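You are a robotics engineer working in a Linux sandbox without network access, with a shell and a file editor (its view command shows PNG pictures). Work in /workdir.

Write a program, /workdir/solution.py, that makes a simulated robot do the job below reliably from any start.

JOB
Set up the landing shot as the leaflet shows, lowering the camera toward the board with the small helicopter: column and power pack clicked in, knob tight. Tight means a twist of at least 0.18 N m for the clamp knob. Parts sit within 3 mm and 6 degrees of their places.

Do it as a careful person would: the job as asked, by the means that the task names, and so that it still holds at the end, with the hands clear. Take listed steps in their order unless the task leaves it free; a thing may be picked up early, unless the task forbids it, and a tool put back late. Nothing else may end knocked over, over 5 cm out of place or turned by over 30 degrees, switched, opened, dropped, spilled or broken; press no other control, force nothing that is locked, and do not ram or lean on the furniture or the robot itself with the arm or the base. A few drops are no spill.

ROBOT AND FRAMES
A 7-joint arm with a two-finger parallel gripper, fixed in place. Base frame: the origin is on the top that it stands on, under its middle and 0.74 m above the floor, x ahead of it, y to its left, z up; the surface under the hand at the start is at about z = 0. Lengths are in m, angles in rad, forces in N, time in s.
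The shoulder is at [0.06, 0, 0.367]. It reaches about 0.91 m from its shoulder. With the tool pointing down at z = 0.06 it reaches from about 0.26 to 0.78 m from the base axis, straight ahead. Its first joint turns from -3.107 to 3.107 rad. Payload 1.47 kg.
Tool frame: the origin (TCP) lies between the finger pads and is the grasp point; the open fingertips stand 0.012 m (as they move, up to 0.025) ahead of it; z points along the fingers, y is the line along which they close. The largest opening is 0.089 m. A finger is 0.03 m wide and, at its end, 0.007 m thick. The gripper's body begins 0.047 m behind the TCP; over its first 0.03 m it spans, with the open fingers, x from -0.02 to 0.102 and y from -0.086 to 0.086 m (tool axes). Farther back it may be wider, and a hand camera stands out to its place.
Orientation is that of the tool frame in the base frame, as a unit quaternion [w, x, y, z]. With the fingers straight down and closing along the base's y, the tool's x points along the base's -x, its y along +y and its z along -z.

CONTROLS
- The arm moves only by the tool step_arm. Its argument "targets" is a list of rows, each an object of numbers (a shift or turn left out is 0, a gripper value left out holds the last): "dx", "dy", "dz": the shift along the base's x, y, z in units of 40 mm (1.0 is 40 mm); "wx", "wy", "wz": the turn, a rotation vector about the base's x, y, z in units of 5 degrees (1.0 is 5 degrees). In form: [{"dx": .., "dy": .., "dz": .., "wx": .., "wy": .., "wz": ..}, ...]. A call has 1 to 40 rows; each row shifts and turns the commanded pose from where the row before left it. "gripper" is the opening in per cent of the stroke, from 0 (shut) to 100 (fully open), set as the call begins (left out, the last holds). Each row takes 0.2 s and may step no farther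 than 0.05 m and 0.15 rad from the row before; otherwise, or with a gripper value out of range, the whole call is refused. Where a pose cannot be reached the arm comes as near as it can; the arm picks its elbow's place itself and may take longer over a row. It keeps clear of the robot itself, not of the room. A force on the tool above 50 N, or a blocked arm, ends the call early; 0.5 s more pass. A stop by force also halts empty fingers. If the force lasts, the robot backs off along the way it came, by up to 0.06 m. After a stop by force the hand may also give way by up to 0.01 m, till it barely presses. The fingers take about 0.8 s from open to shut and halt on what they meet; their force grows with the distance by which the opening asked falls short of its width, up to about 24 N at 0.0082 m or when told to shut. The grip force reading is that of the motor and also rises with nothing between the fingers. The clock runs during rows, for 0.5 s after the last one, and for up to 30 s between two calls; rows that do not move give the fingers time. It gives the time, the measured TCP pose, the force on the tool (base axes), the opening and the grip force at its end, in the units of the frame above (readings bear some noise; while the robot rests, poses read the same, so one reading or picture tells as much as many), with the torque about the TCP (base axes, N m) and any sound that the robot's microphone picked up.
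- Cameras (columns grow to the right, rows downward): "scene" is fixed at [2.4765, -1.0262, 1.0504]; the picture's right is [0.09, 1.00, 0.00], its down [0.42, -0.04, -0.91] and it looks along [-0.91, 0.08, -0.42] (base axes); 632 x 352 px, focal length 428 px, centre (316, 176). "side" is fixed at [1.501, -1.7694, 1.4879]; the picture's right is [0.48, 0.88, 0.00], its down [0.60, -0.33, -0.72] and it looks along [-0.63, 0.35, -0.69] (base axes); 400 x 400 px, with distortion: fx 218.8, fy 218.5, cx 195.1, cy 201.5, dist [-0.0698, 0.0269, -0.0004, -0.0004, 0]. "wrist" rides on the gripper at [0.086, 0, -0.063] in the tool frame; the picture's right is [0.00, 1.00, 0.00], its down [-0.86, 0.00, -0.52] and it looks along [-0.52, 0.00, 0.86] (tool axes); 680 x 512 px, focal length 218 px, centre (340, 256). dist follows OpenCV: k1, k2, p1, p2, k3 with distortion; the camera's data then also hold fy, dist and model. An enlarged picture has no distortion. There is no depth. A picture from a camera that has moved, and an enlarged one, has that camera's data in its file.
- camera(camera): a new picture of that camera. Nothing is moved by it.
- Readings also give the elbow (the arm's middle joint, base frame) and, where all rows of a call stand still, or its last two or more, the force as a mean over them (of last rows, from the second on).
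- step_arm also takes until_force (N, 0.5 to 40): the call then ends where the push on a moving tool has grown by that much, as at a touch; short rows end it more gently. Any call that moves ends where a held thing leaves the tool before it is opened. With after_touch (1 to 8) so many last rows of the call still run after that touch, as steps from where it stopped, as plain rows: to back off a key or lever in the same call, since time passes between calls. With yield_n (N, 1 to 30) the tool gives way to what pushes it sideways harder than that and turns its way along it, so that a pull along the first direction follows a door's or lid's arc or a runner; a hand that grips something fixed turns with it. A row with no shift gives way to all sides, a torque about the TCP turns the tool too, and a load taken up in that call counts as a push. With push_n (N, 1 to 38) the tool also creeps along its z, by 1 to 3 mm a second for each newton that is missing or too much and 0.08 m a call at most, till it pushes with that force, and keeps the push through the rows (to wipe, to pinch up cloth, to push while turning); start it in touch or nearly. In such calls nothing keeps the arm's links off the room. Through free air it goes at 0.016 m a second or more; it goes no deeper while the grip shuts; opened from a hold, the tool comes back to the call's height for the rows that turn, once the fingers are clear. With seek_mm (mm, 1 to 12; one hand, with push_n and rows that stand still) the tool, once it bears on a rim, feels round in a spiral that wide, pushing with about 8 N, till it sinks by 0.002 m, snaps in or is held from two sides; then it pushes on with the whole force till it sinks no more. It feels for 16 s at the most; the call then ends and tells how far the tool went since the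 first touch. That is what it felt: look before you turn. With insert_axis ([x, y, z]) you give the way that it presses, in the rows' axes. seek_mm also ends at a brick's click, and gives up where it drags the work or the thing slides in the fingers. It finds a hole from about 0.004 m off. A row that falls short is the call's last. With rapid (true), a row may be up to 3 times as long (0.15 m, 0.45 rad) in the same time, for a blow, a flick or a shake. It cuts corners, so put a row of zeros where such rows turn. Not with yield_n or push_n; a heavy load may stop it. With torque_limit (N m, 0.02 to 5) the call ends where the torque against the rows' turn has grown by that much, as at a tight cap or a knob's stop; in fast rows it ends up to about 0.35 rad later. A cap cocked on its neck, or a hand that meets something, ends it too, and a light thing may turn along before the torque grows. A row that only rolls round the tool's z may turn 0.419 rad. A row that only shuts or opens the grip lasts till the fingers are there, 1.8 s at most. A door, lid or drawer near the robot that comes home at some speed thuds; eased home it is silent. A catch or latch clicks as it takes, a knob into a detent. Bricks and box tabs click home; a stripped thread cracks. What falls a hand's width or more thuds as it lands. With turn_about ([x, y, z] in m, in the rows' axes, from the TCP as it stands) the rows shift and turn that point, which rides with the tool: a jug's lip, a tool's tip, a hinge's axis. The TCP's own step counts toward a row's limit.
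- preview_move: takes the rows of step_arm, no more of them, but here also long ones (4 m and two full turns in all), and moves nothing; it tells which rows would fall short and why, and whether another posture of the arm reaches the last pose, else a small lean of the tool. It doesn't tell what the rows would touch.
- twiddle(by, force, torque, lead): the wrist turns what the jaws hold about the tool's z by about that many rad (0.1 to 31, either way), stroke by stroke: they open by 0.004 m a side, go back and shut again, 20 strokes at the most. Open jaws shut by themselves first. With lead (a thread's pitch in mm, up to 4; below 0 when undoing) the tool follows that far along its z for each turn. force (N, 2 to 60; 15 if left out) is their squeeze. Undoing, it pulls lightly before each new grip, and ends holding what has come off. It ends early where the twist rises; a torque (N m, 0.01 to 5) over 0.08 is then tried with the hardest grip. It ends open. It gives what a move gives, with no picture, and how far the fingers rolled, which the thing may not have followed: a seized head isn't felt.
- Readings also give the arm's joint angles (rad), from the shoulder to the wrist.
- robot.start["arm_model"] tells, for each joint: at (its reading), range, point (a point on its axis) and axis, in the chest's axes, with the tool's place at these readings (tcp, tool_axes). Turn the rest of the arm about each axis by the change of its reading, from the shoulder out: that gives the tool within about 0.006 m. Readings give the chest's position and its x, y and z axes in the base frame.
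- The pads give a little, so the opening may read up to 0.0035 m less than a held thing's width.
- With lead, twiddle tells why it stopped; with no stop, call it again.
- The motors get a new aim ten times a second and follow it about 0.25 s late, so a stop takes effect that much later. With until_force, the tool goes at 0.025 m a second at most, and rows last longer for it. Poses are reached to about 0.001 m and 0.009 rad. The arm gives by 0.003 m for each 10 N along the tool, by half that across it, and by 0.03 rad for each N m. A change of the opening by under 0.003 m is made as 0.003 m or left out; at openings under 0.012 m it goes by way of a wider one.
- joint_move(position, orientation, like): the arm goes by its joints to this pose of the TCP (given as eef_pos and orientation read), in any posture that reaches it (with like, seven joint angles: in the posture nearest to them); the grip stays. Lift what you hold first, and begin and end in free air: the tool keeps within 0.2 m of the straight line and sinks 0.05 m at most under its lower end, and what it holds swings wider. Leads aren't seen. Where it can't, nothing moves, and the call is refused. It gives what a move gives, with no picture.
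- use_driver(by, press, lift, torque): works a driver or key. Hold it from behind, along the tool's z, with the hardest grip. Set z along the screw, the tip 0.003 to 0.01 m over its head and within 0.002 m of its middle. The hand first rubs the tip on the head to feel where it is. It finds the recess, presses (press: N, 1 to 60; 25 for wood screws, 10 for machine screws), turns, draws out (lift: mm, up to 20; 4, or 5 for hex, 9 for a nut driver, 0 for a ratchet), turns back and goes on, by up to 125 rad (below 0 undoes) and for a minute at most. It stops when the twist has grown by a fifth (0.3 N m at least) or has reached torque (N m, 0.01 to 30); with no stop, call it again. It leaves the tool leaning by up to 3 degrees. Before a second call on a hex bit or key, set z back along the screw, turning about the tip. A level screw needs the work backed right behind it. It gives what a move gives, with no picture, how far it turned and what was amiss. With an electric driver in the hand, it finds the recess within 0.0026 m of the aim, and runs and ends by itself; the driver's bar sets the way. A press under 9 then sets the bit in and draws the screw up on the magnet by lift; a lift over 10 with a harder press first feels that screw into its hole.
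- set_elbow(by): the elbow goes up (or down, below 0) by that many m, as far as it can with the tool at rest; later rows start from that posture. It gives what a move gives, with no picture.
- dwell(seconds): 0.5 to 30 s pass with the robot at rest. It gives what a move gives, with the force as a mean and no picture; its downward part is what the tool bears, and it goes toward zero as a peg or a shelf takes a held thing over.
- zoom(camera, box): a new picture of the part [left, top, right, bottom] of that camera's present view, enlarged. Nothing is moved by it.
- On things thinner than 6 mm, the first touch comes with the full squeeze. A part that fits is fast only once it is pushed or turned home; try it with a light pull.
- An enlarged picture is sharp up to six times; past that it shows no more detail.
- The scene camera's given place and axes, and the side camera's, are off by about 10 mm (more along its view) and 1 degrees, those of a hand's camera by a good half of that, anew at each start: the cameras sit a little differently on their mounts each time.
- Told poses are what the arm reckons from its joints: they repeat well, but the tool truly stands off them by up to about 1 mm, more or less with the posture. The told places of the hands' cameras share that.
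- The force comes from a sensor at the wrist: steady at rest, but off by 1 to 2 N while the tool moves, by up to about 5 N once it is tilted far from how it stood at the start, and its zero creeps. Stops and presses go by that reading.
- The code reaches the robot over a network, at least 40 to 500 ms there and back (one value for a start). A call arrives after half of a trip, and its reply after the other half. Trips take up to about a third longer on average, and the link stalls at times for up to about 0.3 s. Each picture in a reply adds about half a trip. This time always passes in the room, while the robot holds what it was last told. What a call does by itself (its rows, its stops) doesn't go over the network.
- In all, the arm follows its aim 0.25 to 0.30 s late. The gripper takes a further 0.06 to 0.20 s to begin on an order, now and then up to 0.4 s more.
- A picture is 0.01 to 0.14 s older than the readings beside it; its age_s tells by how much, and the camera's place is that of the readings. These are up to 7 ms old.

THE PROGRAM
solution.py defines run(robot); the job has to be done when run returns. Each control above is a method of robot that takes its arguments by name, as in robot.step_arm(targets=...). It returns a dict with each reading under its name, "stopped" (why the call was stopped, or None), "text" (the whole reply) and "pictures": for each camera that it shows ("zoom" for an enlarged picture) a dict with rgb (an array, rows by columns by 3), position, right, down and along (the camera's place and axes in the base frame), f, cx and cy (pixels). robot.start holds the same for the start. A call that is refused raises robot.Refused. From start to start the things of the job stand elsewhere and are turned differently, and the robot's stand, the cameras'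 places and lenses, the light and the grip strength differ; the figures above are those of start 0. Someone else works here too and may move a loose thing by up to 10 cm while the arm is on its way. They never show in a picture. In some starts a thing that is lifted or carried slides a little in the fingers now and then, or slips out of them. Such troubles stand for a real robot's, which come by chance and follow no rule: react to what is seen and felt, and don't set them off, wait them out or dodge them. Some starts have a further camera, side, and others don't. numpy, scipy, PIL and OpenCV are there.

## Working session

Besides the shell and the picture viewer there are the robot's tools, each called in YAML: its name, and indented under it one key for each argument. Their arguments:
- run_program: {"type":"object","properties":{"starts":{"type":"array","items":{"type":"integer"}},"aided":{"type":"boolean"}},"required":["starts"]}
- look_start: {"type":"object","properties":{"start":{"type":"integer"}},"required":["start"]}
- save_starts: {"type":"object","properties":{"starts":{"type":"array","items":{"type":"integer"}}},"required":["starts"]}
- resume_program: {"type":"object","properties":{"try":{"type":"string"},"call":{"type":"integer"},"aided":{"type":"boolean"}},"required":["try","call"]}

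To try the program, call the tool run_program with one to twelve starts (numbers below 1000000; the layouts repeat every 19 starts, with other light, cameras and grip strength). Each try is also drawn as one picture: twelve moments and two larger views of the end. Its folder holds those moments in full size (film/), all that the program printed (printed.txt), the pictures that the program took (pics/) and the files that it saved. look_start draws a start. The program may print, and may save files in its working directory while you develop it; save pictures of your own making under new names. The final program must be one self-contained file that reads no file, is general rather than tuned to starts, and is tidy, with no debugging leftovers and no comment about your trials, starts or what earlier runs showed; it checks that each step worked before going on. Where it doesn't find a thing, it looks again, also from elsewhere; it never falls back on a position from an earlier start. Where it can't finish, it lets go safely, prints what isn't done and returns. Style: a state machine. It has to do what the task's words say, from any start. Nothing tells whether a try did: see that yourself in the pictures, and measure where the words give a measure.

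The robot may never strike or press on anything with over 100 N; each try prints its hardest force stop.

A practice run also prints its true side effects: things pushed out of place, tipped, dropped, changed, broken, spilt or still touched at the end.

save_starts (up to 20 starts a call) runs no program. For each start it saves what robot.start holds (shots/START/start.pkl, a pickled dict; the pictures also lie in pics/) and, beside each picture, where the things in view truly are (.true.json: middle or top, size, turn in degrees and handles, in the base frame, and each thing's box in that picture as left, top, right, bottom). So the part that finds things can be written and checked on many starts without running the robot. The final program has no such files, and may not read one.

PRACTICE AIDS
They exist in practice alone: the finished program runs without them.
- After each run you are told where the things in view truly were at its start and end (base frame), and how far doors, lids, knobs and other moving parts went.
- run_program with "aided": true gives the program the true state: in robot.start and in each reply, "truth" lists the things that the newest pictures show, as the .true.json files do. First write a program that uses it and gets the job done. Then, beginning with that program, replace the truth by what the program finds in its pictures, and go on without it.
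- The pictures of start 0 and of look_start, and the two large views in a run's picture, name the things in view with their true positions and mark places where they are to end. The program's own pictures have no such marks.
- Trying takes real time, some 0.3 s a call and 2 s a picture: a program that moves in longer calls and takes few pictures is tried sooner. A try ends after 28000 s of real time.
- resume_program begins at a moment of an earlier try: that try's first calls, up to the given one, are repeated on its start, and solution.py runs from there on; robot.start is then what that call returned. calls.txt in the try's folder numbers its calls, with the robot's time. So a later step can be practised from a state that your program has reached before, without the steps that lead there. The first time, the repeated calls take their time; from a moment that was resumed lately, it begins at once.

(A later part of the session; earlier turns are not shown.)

```bash
cd /workdir && cat src/90_job.py
```

```text
# ----------------------------------------------------------------- the job
LOOKOUTS = [(0.25, -0.1), (0, -0.25), (-0.25, -0.1), (0, 0), (0.33, 0.1), (-0.33, 0.1), (0.3, -0.3), (-0.3, -0.3)]
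SEARCH_HEIGHT = 0.18
HOVER = 0.008
SEATED = 0.003
THREAD = 0.007
KNOB_TORQUE = 0.26
PUSHES = (8, 11, 14, 17, 20, 23, 26, 29, 32, 36)
SHIFT_TOLERANCE, TURN_TOLERANCE = 0.003, np.radians(6)
MOST_ATTEMPTS, MOST_TRIES, MOST_TROUBLES = 3, 12, 30


class Job:
    """The state machine: each state does one step, checks it and gives the next state."""

    def __init__(self, robot):
        self.robot, self.scene = robot, Scene()
        self.pilot = Pilot(robot, self.scene)
        self.arm, self.spotter = self.pilot.arm, Spotter(self.pilot)
        self.grasps = {part: Grasps(part, self.pilot.planner) for part in PARTS}
        self.done, self.tries, self.attempts, self.troubles, self.clicks = [], collections.Counter(), 0, 0, 0
        self.part = self.grasp = self.width = self.stage = self.goal = None

    def run(self, state):
        while state is not None:
            try:
                state = state()
            except Trouble as trouble:
                print(f'{state.__name__}: {trouble}')
                self.troubles += 1
                state = (None if state == self.give_up else
                         self.recover if self.troubles < MOST_TROUBLES else self.give_up)
        missing = [part.name for part in PARTS if part not in self.done]
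        print('Not done: ' + ', '.join(missing) if missing else 'The landing shot is set up.')

    # Getting to know the table
    def find_board(self):
        arm, tried = self.arm, []
        view = arm.look()
        for way in (0, 0.8, -0.8, 1.6, -1.6, 0.4, -0.4, None):
            spot, self.scene.board = find_board(view)
            if self.scene.board is not None:
                self.scene.floor = SEARCH_HEIGHT
                return self.calibrate
            if way is not None:
                self.pilot.face(apply(flat(0, 0, way), (0.48, 0, 0)) if spot is None else spot, 0.45, 0.3, tried[-2:])
                tried.append(arm.pose)
                view = arm.look()
        raise Trouble('the board does not show')

    def calibrate(self):
        arm, scene, tried, views, seen = self.arm, self.scene, [], [], []
        for _ in range(10):
            self.pilot.face(scene.board[:3, 3], 0.3, 0.45, tried[-4:])
            tried.append(arm.pose)
            view = arm.look(apply(scene.board, BOARD.v), 0.03)
            T = place_board(view, scene.board[:3, 3] * (1, 1, 0))
            if T is not None:
                views.append(view)
                seen.append(fit(BOARD, T, [view], np.array([0.02] * 3 + [0.03] * 3), 0.003)[0])
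            if len(views) >= 5:
                mount, board, miss = calibrate(views[-5:], seen[-5:], scene.board)
                if miss < 0.0015:
                    arm.mount, scene.board = mount, board
                    return self.find_leaflet
        raise Trouble('the views of the board disagree')

    def find_leaflet(self):
        scene, tried = self.scene, []
        for _ in range(4):
            self.pilot.face(apply(scene.board, (0, 0.2, 0.12)), 0.36, 0.8, tried)
            tried.append(self.arm.pose)
            scene.leaflet = place_leaflet(self.arm.look(), scene.board)
            if scene.leaflet is not None:
                break
        return self.survey

    def survey(self):
        """Look over the table till every part is found, first where the lost ones were last."""
        scene, tried = self.scene, {}
        scene.floor = SEARCH_HEIGHT
        places = [scene.lost_at[part] * (1, 1, 0) for part in scene.missing() if part in scene.lost_at]
        places += [apply(scene.board, (*lookout, 0)) for lookout in LOOKOUTS]
        for thorough, (k, place) in itertools.product((False, True), enumerate(places)):
            if scene.missing():
                try:
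                    self.pilot.face(place, 0.42, 0.2 + 0.3 * thorough, tried.get(k, ()))
                except Trouble:
                    continue
                tried[k] = [self.arm.pose]
                self.spotter.scan(thorough)
        if self.next_part() in scene.missing():
            raise Trouble(f'the {self.next_part().name} does not show')
        scene.floor = CARRY_HEIGHT
        return self.choose

    def next_part(self):
        return next((part for part in PARTS if part not in self.done), None)

    # Fetching a part
    def choose(self):
        """Plan how to take the next part."""
        scene = self.scene
        self.done = [part for part in self.done if part in scene.parts]
        self.part = part = self.next_part()
        if part is None:
            return self.inspect
        if part not in scene.parts:
            return self.survey
        self.tries[part] += 1
        if self.tries[part] > MOST_TRIES:
            return self.give_up
        here = scene.parts[part]
        self.grasp, twin, self.stage = self.grasps[part].plan(here, scene.home(part), scene.boxes(part),
                                                              scene.free_spots(part, here[:3, 3]))
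        scene.parts[part], self.width = here @ twin, self.grasps[part].widths[self.grasp]
        return self.approach

    def grasp_pose(self):
        return self.scene.parts[self.part] @ self.grasps[self.part].poses[self.grasp]

    def has_moved(self, planned):
        """Look at the part again; tells whether it is gone, or too far from where the plan had it."""
        part, scene = self.part, self.scene
        if part in scene.parts:
            self.spotter.relocate(part)
        return (part not in scene.parts or norm(self.grasp_pose()[:3, 3] - planned[:3, 3]) > 0.012
                or norm(rotation_between(self.grasp_pose(), planned)) > 0.2
                or hand_gaps(self.grasp_pose()[None], self.width, LEAST_SLACK, scene.boxes(part))[0] < -0.001)

    def approach(self):
        """Go over the part and see that it and its neighbours are still there."""
        part, scene, tool = self.part, self.scene, self.grasp_pose()
        q, cost = self.grasps[part].postures(tool[None], scene.boxes(part), 0.06, near=self.arm.q)
        if np.isinf(cost[0]):
            raise Trouble(f'the {part.name} is out of reach')
        height = max(CARRY_HEIGHT, apply(scene.parts[part], part.shape.v)[:, 2].max() + 0.012)
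        self.arm.set_opening(self.width + 0.022)
        self.pilot.travel(over(tool @ BACK_OFF, self.pilot.load(), 0, height), q[0])
        self.spotter.scan()
        return self.choose if self.has_moved(tool) else self.pick

    def pick(self):
        """Slide in round the part, grip it and lift it."""
        arm, pilot, part, tool = self.arm, self.pilot, self.part, self.grasp_pose()
        arm.set_opening(widest_opening(tool, self.width, self.scene.boxes(part)))
        arm.go_to(tool @ BACK_OFF)
        if self.has_moved(tool):
            pilot.rise()
            return self.choose
        tool = self.grasp_pose()
        if not arm.can_move_to(tool):
            raise Trouble(f'the {part.name} is out of reach')
        arm.go_to(tool @ BACK_OFF)
        pilot.slide_to(tool)
        pilot.take(part, self.width)
        pilot.rise(0.03)
        self.attempts = 0
        return self.carry

    # Putting it in its place
    def carry(self):
        """Bring the part over its home, or over a place on the table where it can be taken anew."""
        pilot, part, scene = self.pilot, self.part, self.scene
        self.spotter.measure_held(self.look_at_held())
        hold, self.attempts = self.grasps[part].only(inv(pilot.in_hand), self.width), self.attempts + 1
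        for at_home, goals in self.destinations():
            rise = (part.depth if at_home else 0.03) + 0.03
            cost = hold.rate(goals, scene.boxes(), rise)[0]
            if not at_home:
                cost[clearance(carried(goals, part.spheres), scene.boxes()) < 0.008] = np.inf
            if np.isfinite(cost).any():
                goals = goals[cost < cost.min() + 0.3]
                q, cost = hold.postures(goals @ hold.poses[0], scene.boxes(), rise, -1, self.arm.q)
                if np.isfinite(cost).any():
                    self.goal = goals[cost.argmin()]
                    pilot.travel(over(self.goal @ hold.poses[0], pilot.load(), rise), q[cost.argmin()])
                    return self.align if at_home else self.set_down
        raise Trouble(f'there is no place for the {part.name} as it is held')

    def destinations(self):
        """Sets of poses for the held part, the most wanted first, and whether they are its home."""
        part, scene = self.part, self.scene
        if self.stage is not None:
            yield False, self.stage[None]
        elif self.attempts <= MOST_ATTEMPTS:
            yield True, scene.home(part) @ part.twins
        spots = scene.free_spots(part, self.arm.pose[:3, 3] * (1, 1, 0))
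        for gap, stance in itertools.product((0, 0.004, 0.008), part.stances if spots else ()):
            yield False, np.array([flat(*spot[:2], yaw, gap) @ stance @ twin for spot in spots
                                   for yaw in np.arange(12) * np.pi / 6 for twin in part.twins])

    def look_at_held(self, *more):
        return self.arm.look(np.vstack([apply(self.arm.pose @ self.pilot.in_hand, self.part.shape.v), *more]))

    def set_down(self):
        """Stand the part on the table."""
        pilot = self.pilot
        self.spotter.measure_held(self.look_at_held())
        tool = self.goal @ inv(pilot.in_hand)
        self.arm.go_to(shift(0, 0, 0.03) @ tool)
        if pilot.lower(tool[2, 3], 3) > 0.005:
            self.stage = None
            raise Trouble(f'something is under the {self.part.name}')
        pilot.release(shift(0, 0, -apply(self.goal, self.part.shape.v)[:, 2].min()) @ self.goal)
        return self.choose

    def align(self):
        """Hover over the seat, and line the part up with it by pictures that show both."""
        arm, pilot, part = self.arm, self.pilot, self.part
        for _ in range(4):
            view = self.look_at_held(apply(self.goal, circle(0.03, part.depth, n=8)))
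            self.spotter.measure_held(view)
            seat = self.spotter.measure_seat(part, view, [(part.shape, arm.pose @ pilot.in_hand)])
            self.goal = self.goal if seat is None else part.turned_like(seat, self.goal)
            tool = self.goal @ inv(pilot.in_hand)
            if hand_gaps(tool[None], self.width, LEAST_SLACK, self.scene.boxes())[0] < -0.001:
                raise Trouble(f'the {part.name} has slid in the fingers')
            tool[2, 3] += part.depth + HOVER
            near = norm(tool[:3, 3] - arm.aim[:3, 3]) < 0.002 and norm(rotation_between(tool, arm.aim)) < 0.03
            arm.go_to(tool, 0.008)
            if near:
                return self.seat
        raise Trouble(f'the {part.name} does not hold still')

    def seat(self):
        """Feel the part down into its seat, and round for the hole if it bears on the rim."""
        arm, pilot, part = self.arm, self.pilot, self.part
        level = (self.goal @ inv(pilot.in_hand))[2, 3] + THREAD * (part is KNOB)
        self.clicks = arm.clicks
        left = pilot.lower(level, 3 if part in SCENERY else 5)
        if left > SEATED and part not in SCENERY:
            arm.step([{}] * 3, push_n=8, seek_mm=3, insert_axis=[0, 0, -1])
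            left = arm.pose[2, 3] - level
        if left > SEATED + 0.002 * (part in SCENERY) or not pilot.is_holding():
            raise Trouble(f'the {part.name} does not go down')
        return self.tighten if part is KNOB else self.release

    def tighten(self):
        """Screw the knob down till it is tight."""
        arm = self.arm
        for _ in range(5):
            arm.read(arm.call('twiddle', by=20, force=15, torque=KNOB_TORQUE, lead=1.25))
            if arm.stopped:
                break
        tight = 'rose to the torque' in str(arm.stopped)
        self.pilot.release(self.goal)
        if not tight:
            raise Trouble('the knob does not get tight')
        return self.check

    def release(self):
        self.pilot.release(self.goal)
        return self.press if self.part in (COLUMN, PACK) and self.arm.clicks == self.clicks else self.check

    def press(self):
        """Press the part home with the shut fingertips till it snaps in."""
        arm, pilot, part, scene = self.arm, self.pilot, self.part, self.scene
        top = apply(self.goal, (0, 0, part.shape.v[:, 2].max() + fingertip(0)))
        tools = np.array([frame(self.goal[:3, :3] @ turn(0, 0, yaw) @ turn(0, np.pi, 0), top)
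                          for yaw in np.arange(8) * np.pi / 4])
        q, cost = self.grasps[part].postures(tools, scene.boxes(), 0, near=arm.q)
        gap = clearance(carried(tools, hand_spheres(0)[PAD_SPHERES:]), scene.boxes(part))
        cost += np.where(gap > 0.004, 2 * np.maximum(0, 1 - gap / 0.03), np.inf)
        if np.isinf(cost.min()):
            raise Trouble(f'the top of the {part.name} is out of reach')
        tool = tools[cost.argmin()]
        pilot.travel(tool @ BACK_OFF, q[cost.argmin()])
        arm.set_opening(0)
        arm.go_to(shift(0, 0, 0.012) @ tool)
        if abs(pilot.lower(tool[2, 3], 4)) < 0.006:
            for force in PUSHES:
                if arm.clicks == self.clicks:
                    arm.step([{}] * 8, push_n=force)
        arm.go_to(tool @ BACK_OFF, 0.008)
        if arm.clicks == self.clicks:
            raise Trouble(f'the {part.name} did not snap in')
        return self.check

    # Checking
    def is_home(self, part, share):
        """Whether a part was seen within this share of the tolerances from its home."""
        if part not in self.scene.parts or part.bearer not in (None, *self.scene.parts):
            return False
        T, home = self.scene.parts[part], self.scene.home(part)
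        return (norm(T[:3, 3] - home[:3, 3]) < share * SHIFT_TOLERANCE
                and norm(rotation_between(T, home)) < share * TURN_TOLERANCE)

    def check(self):
        """See that the part sits as it should; the loose ones have to be well within the tolerances."""
        part = self.part
        parts = [BRACKET, KNOB] if part is KNOB else [part]
        self.spotter.measure_placed(parts, apply(self.goal, part.shape.middle), 0.2, 2)
        if self.is_home(part, 0.6 if part in (*SCENERY, CAMERA) and self.tries[part] < 6 else 1):
            self.done.append(part)
        return self.choose

    def inspect(self):
        """With the hand clear, see that nothing has been disturbed."""
        self.spotter.measure_placed(PARTS, apply(self.scene.board, (0, -0.02, 0.1)), 0.32, 3)
        self.done = [part for part in PARTS if part not in SCENERY or self.is_home(part, 0.9)]
        return self.choose if len(self.done) < len(PARTS) else None

    # Trouble
    def recover(self):
        """Get clear of things, then go on with what the hand holds, or look again."""
        arm, pilot, scene, part = self.arm, self.pilot, self.scene, self.part
        arm.rest()
        if scene.board is None or arm.mount is CAMERA_IN_TOOL:
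            return self.find_board
        if pilot.is_holding():
            pilot.lift_out()
            return self.carry
        if pilot.held is not None:
            scene.lost_at[part], pilot.held = apply(arm.pose @ pilot.in_hand, part.balance), None
        elif part in scene.parts and self.grasp is not None:
            self.grasps[part].shunned.append(self.grasp_pose())
        pilot.back_out()
        return self.survey

    def give_up(self):
        """Lower what the hand holds till it rests, and leave it."""
        arm, pilot = self.arm, self.pilot
        if pilot.is_holding():
            pilot.lower(arm.aim[2, 3] - lowest(arm.aim, pilot.load()), 3)
            pilot.release(arm.pose @ pilot.in_hand)
        pilot.back_out()


def run(robot):
    job = Job(robot)
    job.run(job.find_board)
```

```bash
cd /workdir && cat src/30_vision.py src/40_detect.py
```

```text
# ------------------------------------------------------------------ vision
def sort_colours(rgb, tone):
    """The table's tone (taken from the picture where it shows enough), and masks of the colours judged by it."""
    log = np.log(cv2.GaussianBlur(rgb.astype(np.float32), (0, 0), 0.8) + 6)
    tones = np.dstack([log[..., 0] - log[..., 1], log[..., 2] - log[..., 1], log[..., 1]])
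    usual, spread = ((-0.33, -0.12, 5.), (0.19, 0.18, 0.8)) if tone is None else (tone, (0.07, 0.07, 0.5))
    green = (np.abs(tones - usual) < spread).all(2)
    tone = np.median(tones[green], axis=0) if green.mean() > 0.04 else np.array(usual)
    red, blue, light = np.moveaxis(tones - tone, 2, 0)
    grey = (red > 0.1) & (red < 0.44) & (blue > -0.08) & (blue < 0.28)
    yellow = (blue < -0.4) & (red + 0.5 * blue < 0.27)
    return tone, {'table': (np.abs(red + 0.05) < 0.14) & (np.abs(blue) < 0.14) & (light > -1.2),
                  'pale': grey & (light > -0.55), 'dark': grey & (light < -0.2) | (red < 0.44) & (light < -1.2),
                  'blue': (blue > 0.3) & (red < 0.15), 'red': (red > 0.65) & (blue > -0.22), 'yellow': yellow,
                  'sand': (red > 0.5) & (blue < -0.28) & ~yellow}


class View:
    """One picture of the hand camera, with the pose of the tool and of the camera in the tool."""

    def __init__(self, picture, tool, mount, width, tone=None):
        self.rgb, self.f, self.c = picture['rgb'], picture['f'], np.array([picture['cx'], picture['cy']]) - 0.5
        self.tool, self.pose, self.hand = tool, tool @ mount, (hand_shape(width), tool)
        self.size = np.array(self.rgb.shape[1::-1])
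        self.smooth = cv2.GaussianBlur(np.log(self.rgb.astype(np.float32) + 25), (0, 0), 0.9)
        self.tone, self.colours = sort_colours(self.rgb, tone)

    def pixels(self, local):
        return self.f * local[..., :2] / np.maximum(local[..., 2:], 1e-3) + self.c

    def project(self, points):
        return self.pixels(apply(inv(self.pose), points))

    def contains(self, uv, border=3):
        return ((uv > border) & (uv < self.size - 1 - border)).all(-1)

    def pixel_size(self, point):
        return apply(inv(self.pose), point)[2] / self.f

    def on_level(self, uv, z):
        """Where the rays through these pixels meet the level z."""
        uv = np.atleast_2d(uv)
        rays = np.column_stack([(uv - self.c) / self.f, np.ones(len(uv))]) @ self.pose[:3, :3].T
        return self.pose[:3, 3] + rays * ((z - self.pose[2, 3]) / np.minimum(rays[:, 2], -1e-6))[:, None]

    def outline(self, bodies, grow=0):
        """The pixels that the (shape, pose) bodies cover, each of their pieces taken as convex."""
        mask = np.zeros(self.rgb.shape[:2], np.uint8)
        for shape, T in bodies:
            local = apply(inv(self.pose) @ T, shape.v)
            for piece in shape.pieces:
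                front, back = local[piece][local[piece, 2] >= 0.01], local[piece][local[piece, 2] < 0.01]
                if len(front):
                    share = (front[:, None, 2:] - 0.01) / (front[:, None, 2:] - back[:, 2:])
                    cuts = (front[:, None] + share * (back - front[:, None])).reshape(-1, 3)
                    uv = np.clip(self.pixels(np.vstack([front, cuts])), -30000, 30000)
                    cv2.fillConvexPoly(mask, cv2.convexHull(np.round(uv).astype(np.int32)), 1)
        return cv2.dilate(mask, np.ones((2 * grow + 1,) * 2, np.uint8)) > 0

    def hidden(self, points, bodies):
        """Which points lie behind a face of one of the (shape, pose) bodies."""
        out = np.zeros(len(points), bool)
        if not len(points):
            return out
        to_camera = inv(self.pose)
        local = apply(to_camera, points)
        rays, seen = unit(local), self.pixels(local)
        for shape, T in bodies:
            tri = apply(to_camera @ T, shape.v)[shape.triangles]
            uv = self.pixels(tri)
            normal = np.cross(tri[:, 1] - tri[:, 0], tri[:, 2] - tri[:, 0])
            depth = (normal * tri[:, 0]).sum(1)
            use = (depth < 0) & (uv.max(1) > seen.min(0)).all(1) & (uv.min(1) < seen.max(0)).all(1)
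            if use.any():
                tri, normal, depth = tri[use], normal[use], depth[use]
                inside = np.ones((len(points), len(tri)), bool)
                for k in range(3):
                    inside &= rays @ np.cross(tri[:, k], tri[:, k - 1]).T >= 0
                i, j = np.nonzero(inside)
                reach = depth[j] / np.minimum((rays[i] * normal[j]).sum(1), -1e-15)
                out[i[reach < norm(local[i]) - 0.0008]] = True
        return out

    def visible_edges(self, shape, T, others=()):
        """Indices of the edge samples that show as outline or crease."""
        eye = unit(apply(inv(T), self.pose[:3, 3]) - shape.points)
        f1, f2 = (shape.n1 * eye).sum(1) > 0, (shape.n2 * eye).sum(1) > 0
        local = apply(inv(self.pose) @ T, shape.points)
        use = ((f1 != f2) | (shape.sharp & f1)) & (local[:, 2] > 0.02) & self.contains(self.pixels(local))
        idx = np.nonzero(use & (np.abs((shape.along * eye).sum(1)) < 0.97))[0]
        return idx[~self.hidden(apply(T, shape.points[idx]), [(shape, T), self.hand, *others])]

    def edge_matches(self, shape, T, idx, reach):
        """For each sample its normal, and the three strongest edges across it: their places and weights."""
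        uv = self.project(apply(T, shape.points[idx]))
        tangent = unit(self.project(apply(T, shape.points[idx] + 1e-4 * shape.along[idx])) - uv)
        normal = tangent[:, ::-1] * [1, -1]
        colour = 0
        for side in (-2, 0, 2):
            grid = (uv + side * tangent)[:, None] + np.arange(-reach - 1, reach + 2)[:, None] * normal[:, None]
            colour = colour + cv2.remap(self.smooth, grid.astype(np.float32), None, cv2.INTER_LINEAR,
                                        borderMode=cv2.BORDER_REPLICATE)
        change = (colour[:, 2:] - colour[:, :-2]) / 6
        grey = change.mean(2, keepdims=True)
        g = np.sqrt(grey[..., 0] ** 2 + 3 * ((change - grey) ** 2).mean(2))
        left, mid, right = g[:, :-2], g[:, 1:-1], g[:, 2:]
        peak = np.where((mid >= left) & (mid > right), mid, 0)
        fine = np.arange(1 - reach, reach) + 0.5 * (left - right) / np.minimum(left - 2 * mid + right, -1e-9)
        best = np.argsort(-peak, 1)[:, :3]
        strength = np.take_along_axis(peak, best, 1)
        offset = np.where(strength > 0, np.take_along_axis(fine, best, 1), 1e3)
        return normal, (uv * normal).sum(1, keepdims=True) + offset, strength ** 2 / (strength ** 2 + 0.025 ** 2)


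def fit(shape, guess, views, sigma, slack, others=(), pivot=None, blur=0.00015):
    """Move a shape from its guessed pose onto the edges in the views.

    sigma is the prior spread of the three shifts and turns about the pivot frame (by default the
    shape's middle, with the base's axes), slack how far off an edge may be at first and blur how
    true the shape is. Gives the pose and the share of the shape's edges that were found.
    """
    if pivot is None:
        pivot = shift(*apply(guess, shape.middle))
    rest, x, sigma = inv(pivot) @ guess, np.zeros(6), np.maximum(sigma, 1e-6)
    support, T = 0., guess
    sizes = [max(view.pixel_size(apply(guess, shape.middle)), 1e-5) for view in views]
    for stage in np.geomspace(slack, min(slack, 4 * blur), 5):
        J, D, W, S = [], [], [], []
        nudged = np.array([pivot @ twist(x + step) @ rest for step in np.vstack([np.zeros(6), 1e-5 * np.eye(6)])])
        for view, size in zip(views, sizes):
            idx = view.visible_edges(shape, T, others)
            if len(idx):
                reach = int(np.clip(stage / size, 4, 60))
                normal, places, weights = view.edge_matches(shape, T, idx, reach)
                across = (view.project(apply(nudged, shape.points[idx])) * normal).sum(2)
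                J.append((across[1:] - across[0]).T / 1e-5)
                D.append(places - across[0][:, None])
                W.append(weights)
                S.append(np.tile([reach / 2, max(0.8, reach / 6, blur / size)], (len(idx), 1)))
        if sum(map(len, J)) < 12:
            return guess, 0.
        J, D, W, S = map(np.vstack, (J, D, W, S))
        step = np.zeros(6)
        for mix in np.linspace(0, 1, 8):
            spread = S[:, :1] ** (1 - mix) * S[:, 1:] ** mix
            d = D - (J @ step)[:, None]
            near = W * np.exp(-0.5 * (d / spread) ** 2)
            w = near / (near.sum(1, keepdims=True) + 0.1) * W / (3 * S[:, 1:]) ** 2
            H = J.T @ (J * w.sum(1, keepdims=True)) + np.diag(sigma ** -2.)
            step += np.linalg.solve(H, J.T @ (w * d).sum(1) - (x + step) / sigma ** 2)
        x += step
        T = pivot @ twist(x) @ rest
        support = (W * np.exp(-0.25 * (d / spread) ** 2)).max(1).mean()
    return T, float(support)


def on_table(spread, yaw_spread):
    """The prior of a thing that can slide and turn, but not rise or tilt."""
    return np.array([spread, spread, 0.0003, 0.001, 0.001, yaw_spread])


def calibrate(views, seen, board):
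    """The camera's pose in the tool, the board's pose and how far the views of the board disagree with both."""
    corners = BOARD.v[:16]
    wanted = [apply(inv(view.pose) @ T, corners) for view, T in zip(views, seen)]

    def poses(x):
        return CAMERA_IN_TOOL @ twist(x[:6]), flat(*board[:2, 3] + x[6:8], yaw_of(board) + x[8])

    def misses(x):
        mount, T = poses(x)
        gaps = [apply(inv(view.tool @ mount) @ T, corners) - want for view, want in zip(views, wanted)]
        return np.r_[np.ravel(gaps), 0.02 * x[:6]]

    best = least_squares(misses, np.zeros(9), x_scale=0.01)
    return *poses(best.x), np.sqrt(np.mean(best.fun ** 2))


# ---------------------------------------------------------- finding things
def patches(mask):
    """The pixels (column, row) of each connected patch of a mask, the largest first."""
    count, labels, stats, _ = cv2.connectedComponentsWithStats(mask.astype(np.uint8))
    for label in 1 + np.argsort(-stats[1:, cv2.CC_STAT_AREA]):
        if stats[label, cv2.CC_STAT_AREA] >= 16:
            yield np.argwhere(labels == label)[:, ::-1]


def thinned(mask, size):
    return cv2.morphologyEx(mask.astype(np.uint8), cv2.MORPH_OPEN, np.ones((size, size), np.uint8)) > 0


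def sweep(shape, stance, arc, view, spot, reach, others=(), colour=None, step=0.003, keep=3):
    """Slide a shape in a stance about a spot and turn it through an arc; gives the distinct poses in
    which its edges best meet those in the view, and among them those next to its colour."""
    scale = min(1., 1.6 * view.pixel_size(spot) / step)
    small = cv2.resize(view.smooth, None, fx=scale, fy=scale, interpolation=cv2.INTER_AREA)
    small = 2 * small - small.mean(2, keepdims=True)
    across, down = (cv2.Sobel(small, cv2.CV_32F, *order) / 8 for order in ((1, 0), (0, 1)))
    total = (across ** 2 + down ** 2).mean(2) + 0.03 ** 2
    maps = np.array([(((np.cos(a) * across + np.sin(a) * down) ** 2).mean(2) / total) ** 2
                     for a in np.arange(8) * np.pi / 8])
    if colour is not None:
        near = cv2.resize(view.colours[colour].astype(np.float32), small.shape[1::-1], interpolation=cv2.INTER_AREA)
        maps *= 0.35 + 0.65 * cv2.dilate(near, np.ones((3, 3), np.uint8))
    maps = np.pad(maps, ((0, 0), (1, 1), (1, 1)))
    line = np.arange(-round(reach / step), round(reach / step) + 1) * step
    slides, found = np.array(list(itertools.product(line, line))), []
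    for yaw in np.linspace(0, arc, max(1, round(arc * shape.radius / (1.5 * step))), endpoint=False):
        T = flat(*spot[:2], yaw, spot[2]) @ stance
        idx = view.visible_edges(shape, T, others)
        idx = idx[::1 + len(idx) // 130]
        if len(idx) > 15:
            points = apply(T, shape.points[idx])
            uv = view.project(points)
            tangent = view.project(points + 1e-4 * shape.along[idx] @ T[:3, :3].T) - uv
            bins = np.round(np.arctan2(-tangent[:, 0], tangent[:, 1]) * 8 / np.pi).astype(int) % 8
            rates = np.stack([view.project(points + 0.01 * axis) - uv for axis in np.eye(3)[:2]], 1) / 0.01
            cells = np.clip(scale * (uv[:, None] + slides @ rates + 0.5) + 1, 0, np.array(small.shape[1::-1]) + 1)
            score = maps[bins[:, None], cells[..., 1].astype(int), cells[..., 0].astype(int)].mean(0)
            found.append((score.max(), shift(*slides[score.argmax()], 0) @ T))
    best = []
    for _, T in sorted(found, key=lambda entry: -entry[0]):
        if len(best) < keep and all(norm(rotation_between(T, other)) > 0.4 for other in best):
            best.append(T)
    return best


def find_board(view):
    """The middle of the largest sand-coloured patch within reach, and the board's pose if it shows well."""
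    for pixels in itertools.islice(patches(thinned(view.colours['sand'], 3)), 4):
        (x, y), (a, b), angle = cv2.minAreaRect(view.on_level(pixels, FLOOR / 1000)[:, :2].astype(np.float32))
        if np.hypot(x, y) < 1 and 0.08 < min(a, b) and max(a, b) < 0.45:
            spot = np.array([x, y, 0.])
            return spot, place_board(view, spot)
    return None, None


def place_board(view, spot):
    """The board's pose as it appears in a view, or None."""
    fits = [fit(BOARD, T, [view], np.array([0.02] * 3 + [0.03] * 3), 0.015)
            for T in sweep(BOARD, np.eye(4), 2 * np.pi, view, spot, 0.05, step=0.008)]
    pose, support = max(fits, key=lambda found: found[1], default=(None, 0))
    return pose if support > 0.62 else None


def place_leaflet(view, board):
    """The leaflet's pose behind the board, or None."""
    usual = board @ LEAFLET_USUALLY
    guesses = sweep(LEAFLET, flat(0, 0, yaw_of(usual) - 0.5), 1., view, usual[:3, 3], 0.16, colour='pale', step=0.008)
    fits = [fit(LEAFLET, T, [view], on_table(0.02, 0.1), 0.02, blur=0.001) for T in guesses]
    pose, support = max(fits, key=lambda found: found[1], default=(None, 0))
    return pose if support > 0.62 else None


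def label_contrast(view, T):
    """How much darker the place of the power pack's label is than the plain strip under it."""
    if apply(inv(T), view.pose[:3, 3])[1] > -0.04:
        return 0.
    shades = []
    for low in (14, 4):
        uv = view.project(apply(T, np.array(patch((-10, 10), (-10, -10), (low, low + 8))) / 1000))
        shade = cv2.remap(view.smooth[..., 0], uv[None].astype(np.float32), None, cv2.INTER_LINEAR)
        shades.append(np.percentile(shade, 90) - shade.mean())
    return float(np.clip(4 * (shades[0] - shades[1]), -0.3, 0.3))


def likeness(part, T, view, others):
    """How well the pixels of a part's colour fill its outline and end at it, from 0 to 1."""
    rim = max(2, int(0.004 / view.pixel_size(T[:3, 3])))
    inside, masked = view.outline([(part.shape, T)]), view.outline([view.hand], 2)
    around = view.outline([(part.shape, T)], rim) & ~inside & ~masked & ~view.outline(others, rim // 2)
    inside &= ~masked
    if inside.sum() < 20:
        return 0.
    own = view.colours[part.colour]
    return min(1., own[inside].mean() / 0.35) * (1 - own[around].sum() / max(around.sum(), 1))


def rating(part, T, support, view, others):
    label = max(label_contrast(view, T @ twin) for twin in part.twins) if part is PACK else 0.
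    return support * likeness(part, T, view, others) + label


def locate(part, view, spot, reach, others, stances):
    """The likeliest pose of a part that rests near a spot in one of these stances, and its rating."""
    best = (None, 0.)
    for stance in stances:
        level = abs(stance[2, 2]) > 0.999
        sigma = on_table(0.005, 0.2) + (0 if level else np.array([0, 0, 0.0005, 0.01, 0.01, 0]))
        arc = 2 * np.pi / (part.folds if level else 1)
        for guess in sweep(part.shape, stance, arc, view, spot, reach, others, part.colour, keep=4):
            T, support = fit(part.shape, guess, [view], sigma, 0.005, others, blur=part.blur)
            rated = rating(part, T, support, view, others) + 0.06 * (stance is part.stances[0])
            if rated > best[1]:
                best = (T, rated)
    return best


def has_left(part, T, view, others):
    """Whether a view shows mostly bare ground and few of a part's edges where it is thought to be."""
    inside = view.outline([(part.shape, T)])
    shown = inside & ~view.outline([view.hand] + [body for body in others if body[0] is not BOARD], 2)
    if not view.contains(view.project(apply(T, part.shape.v))).all() or shown.sum() < max(40, 0.7 * inside.sum()):
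        return False
    return ((view.colours['table'] | view.colours['sand'])[shown].mean() > 0.6
            and fit(part.shape, T, [view], on_table(0.002, 0.03), 0.003, others, blur=part.blur)[1] < 0.45)


def strangers(view, bodies, colour):
    """Spots where a patch of this colour lies on the table or the board, and none of the bodies accounts for it."""
    known = view.outline([view.hand], 4) | view.outline([body for body in bodies if body[0] is not BOARD], 2)
    ground = view.colours['table'] | view.colours['sand']
    board = view.outline([body for body in bodies if body[0] is BOARD], 2)
    for pixels in patches(thinned(view.colours[colour] & ~known & ~(board & (colour in ('pale', 'dark'))), 3)):
        spots = view.on_level(pixels, 0.02)
        (left, top), (right, bottom) = np.maximum(pixels.min(0) - 14, 0), pixels.max(0) + 14
        if (0.018 < norm(np.ptp(spots, axis=0)) < 0.3 and norm(spots.mean(0)) < 1.05
                and ground[top:bottom, left:right].mean() > 0.25):
            yield spots.mean(0) * [1, 1, 0]
```

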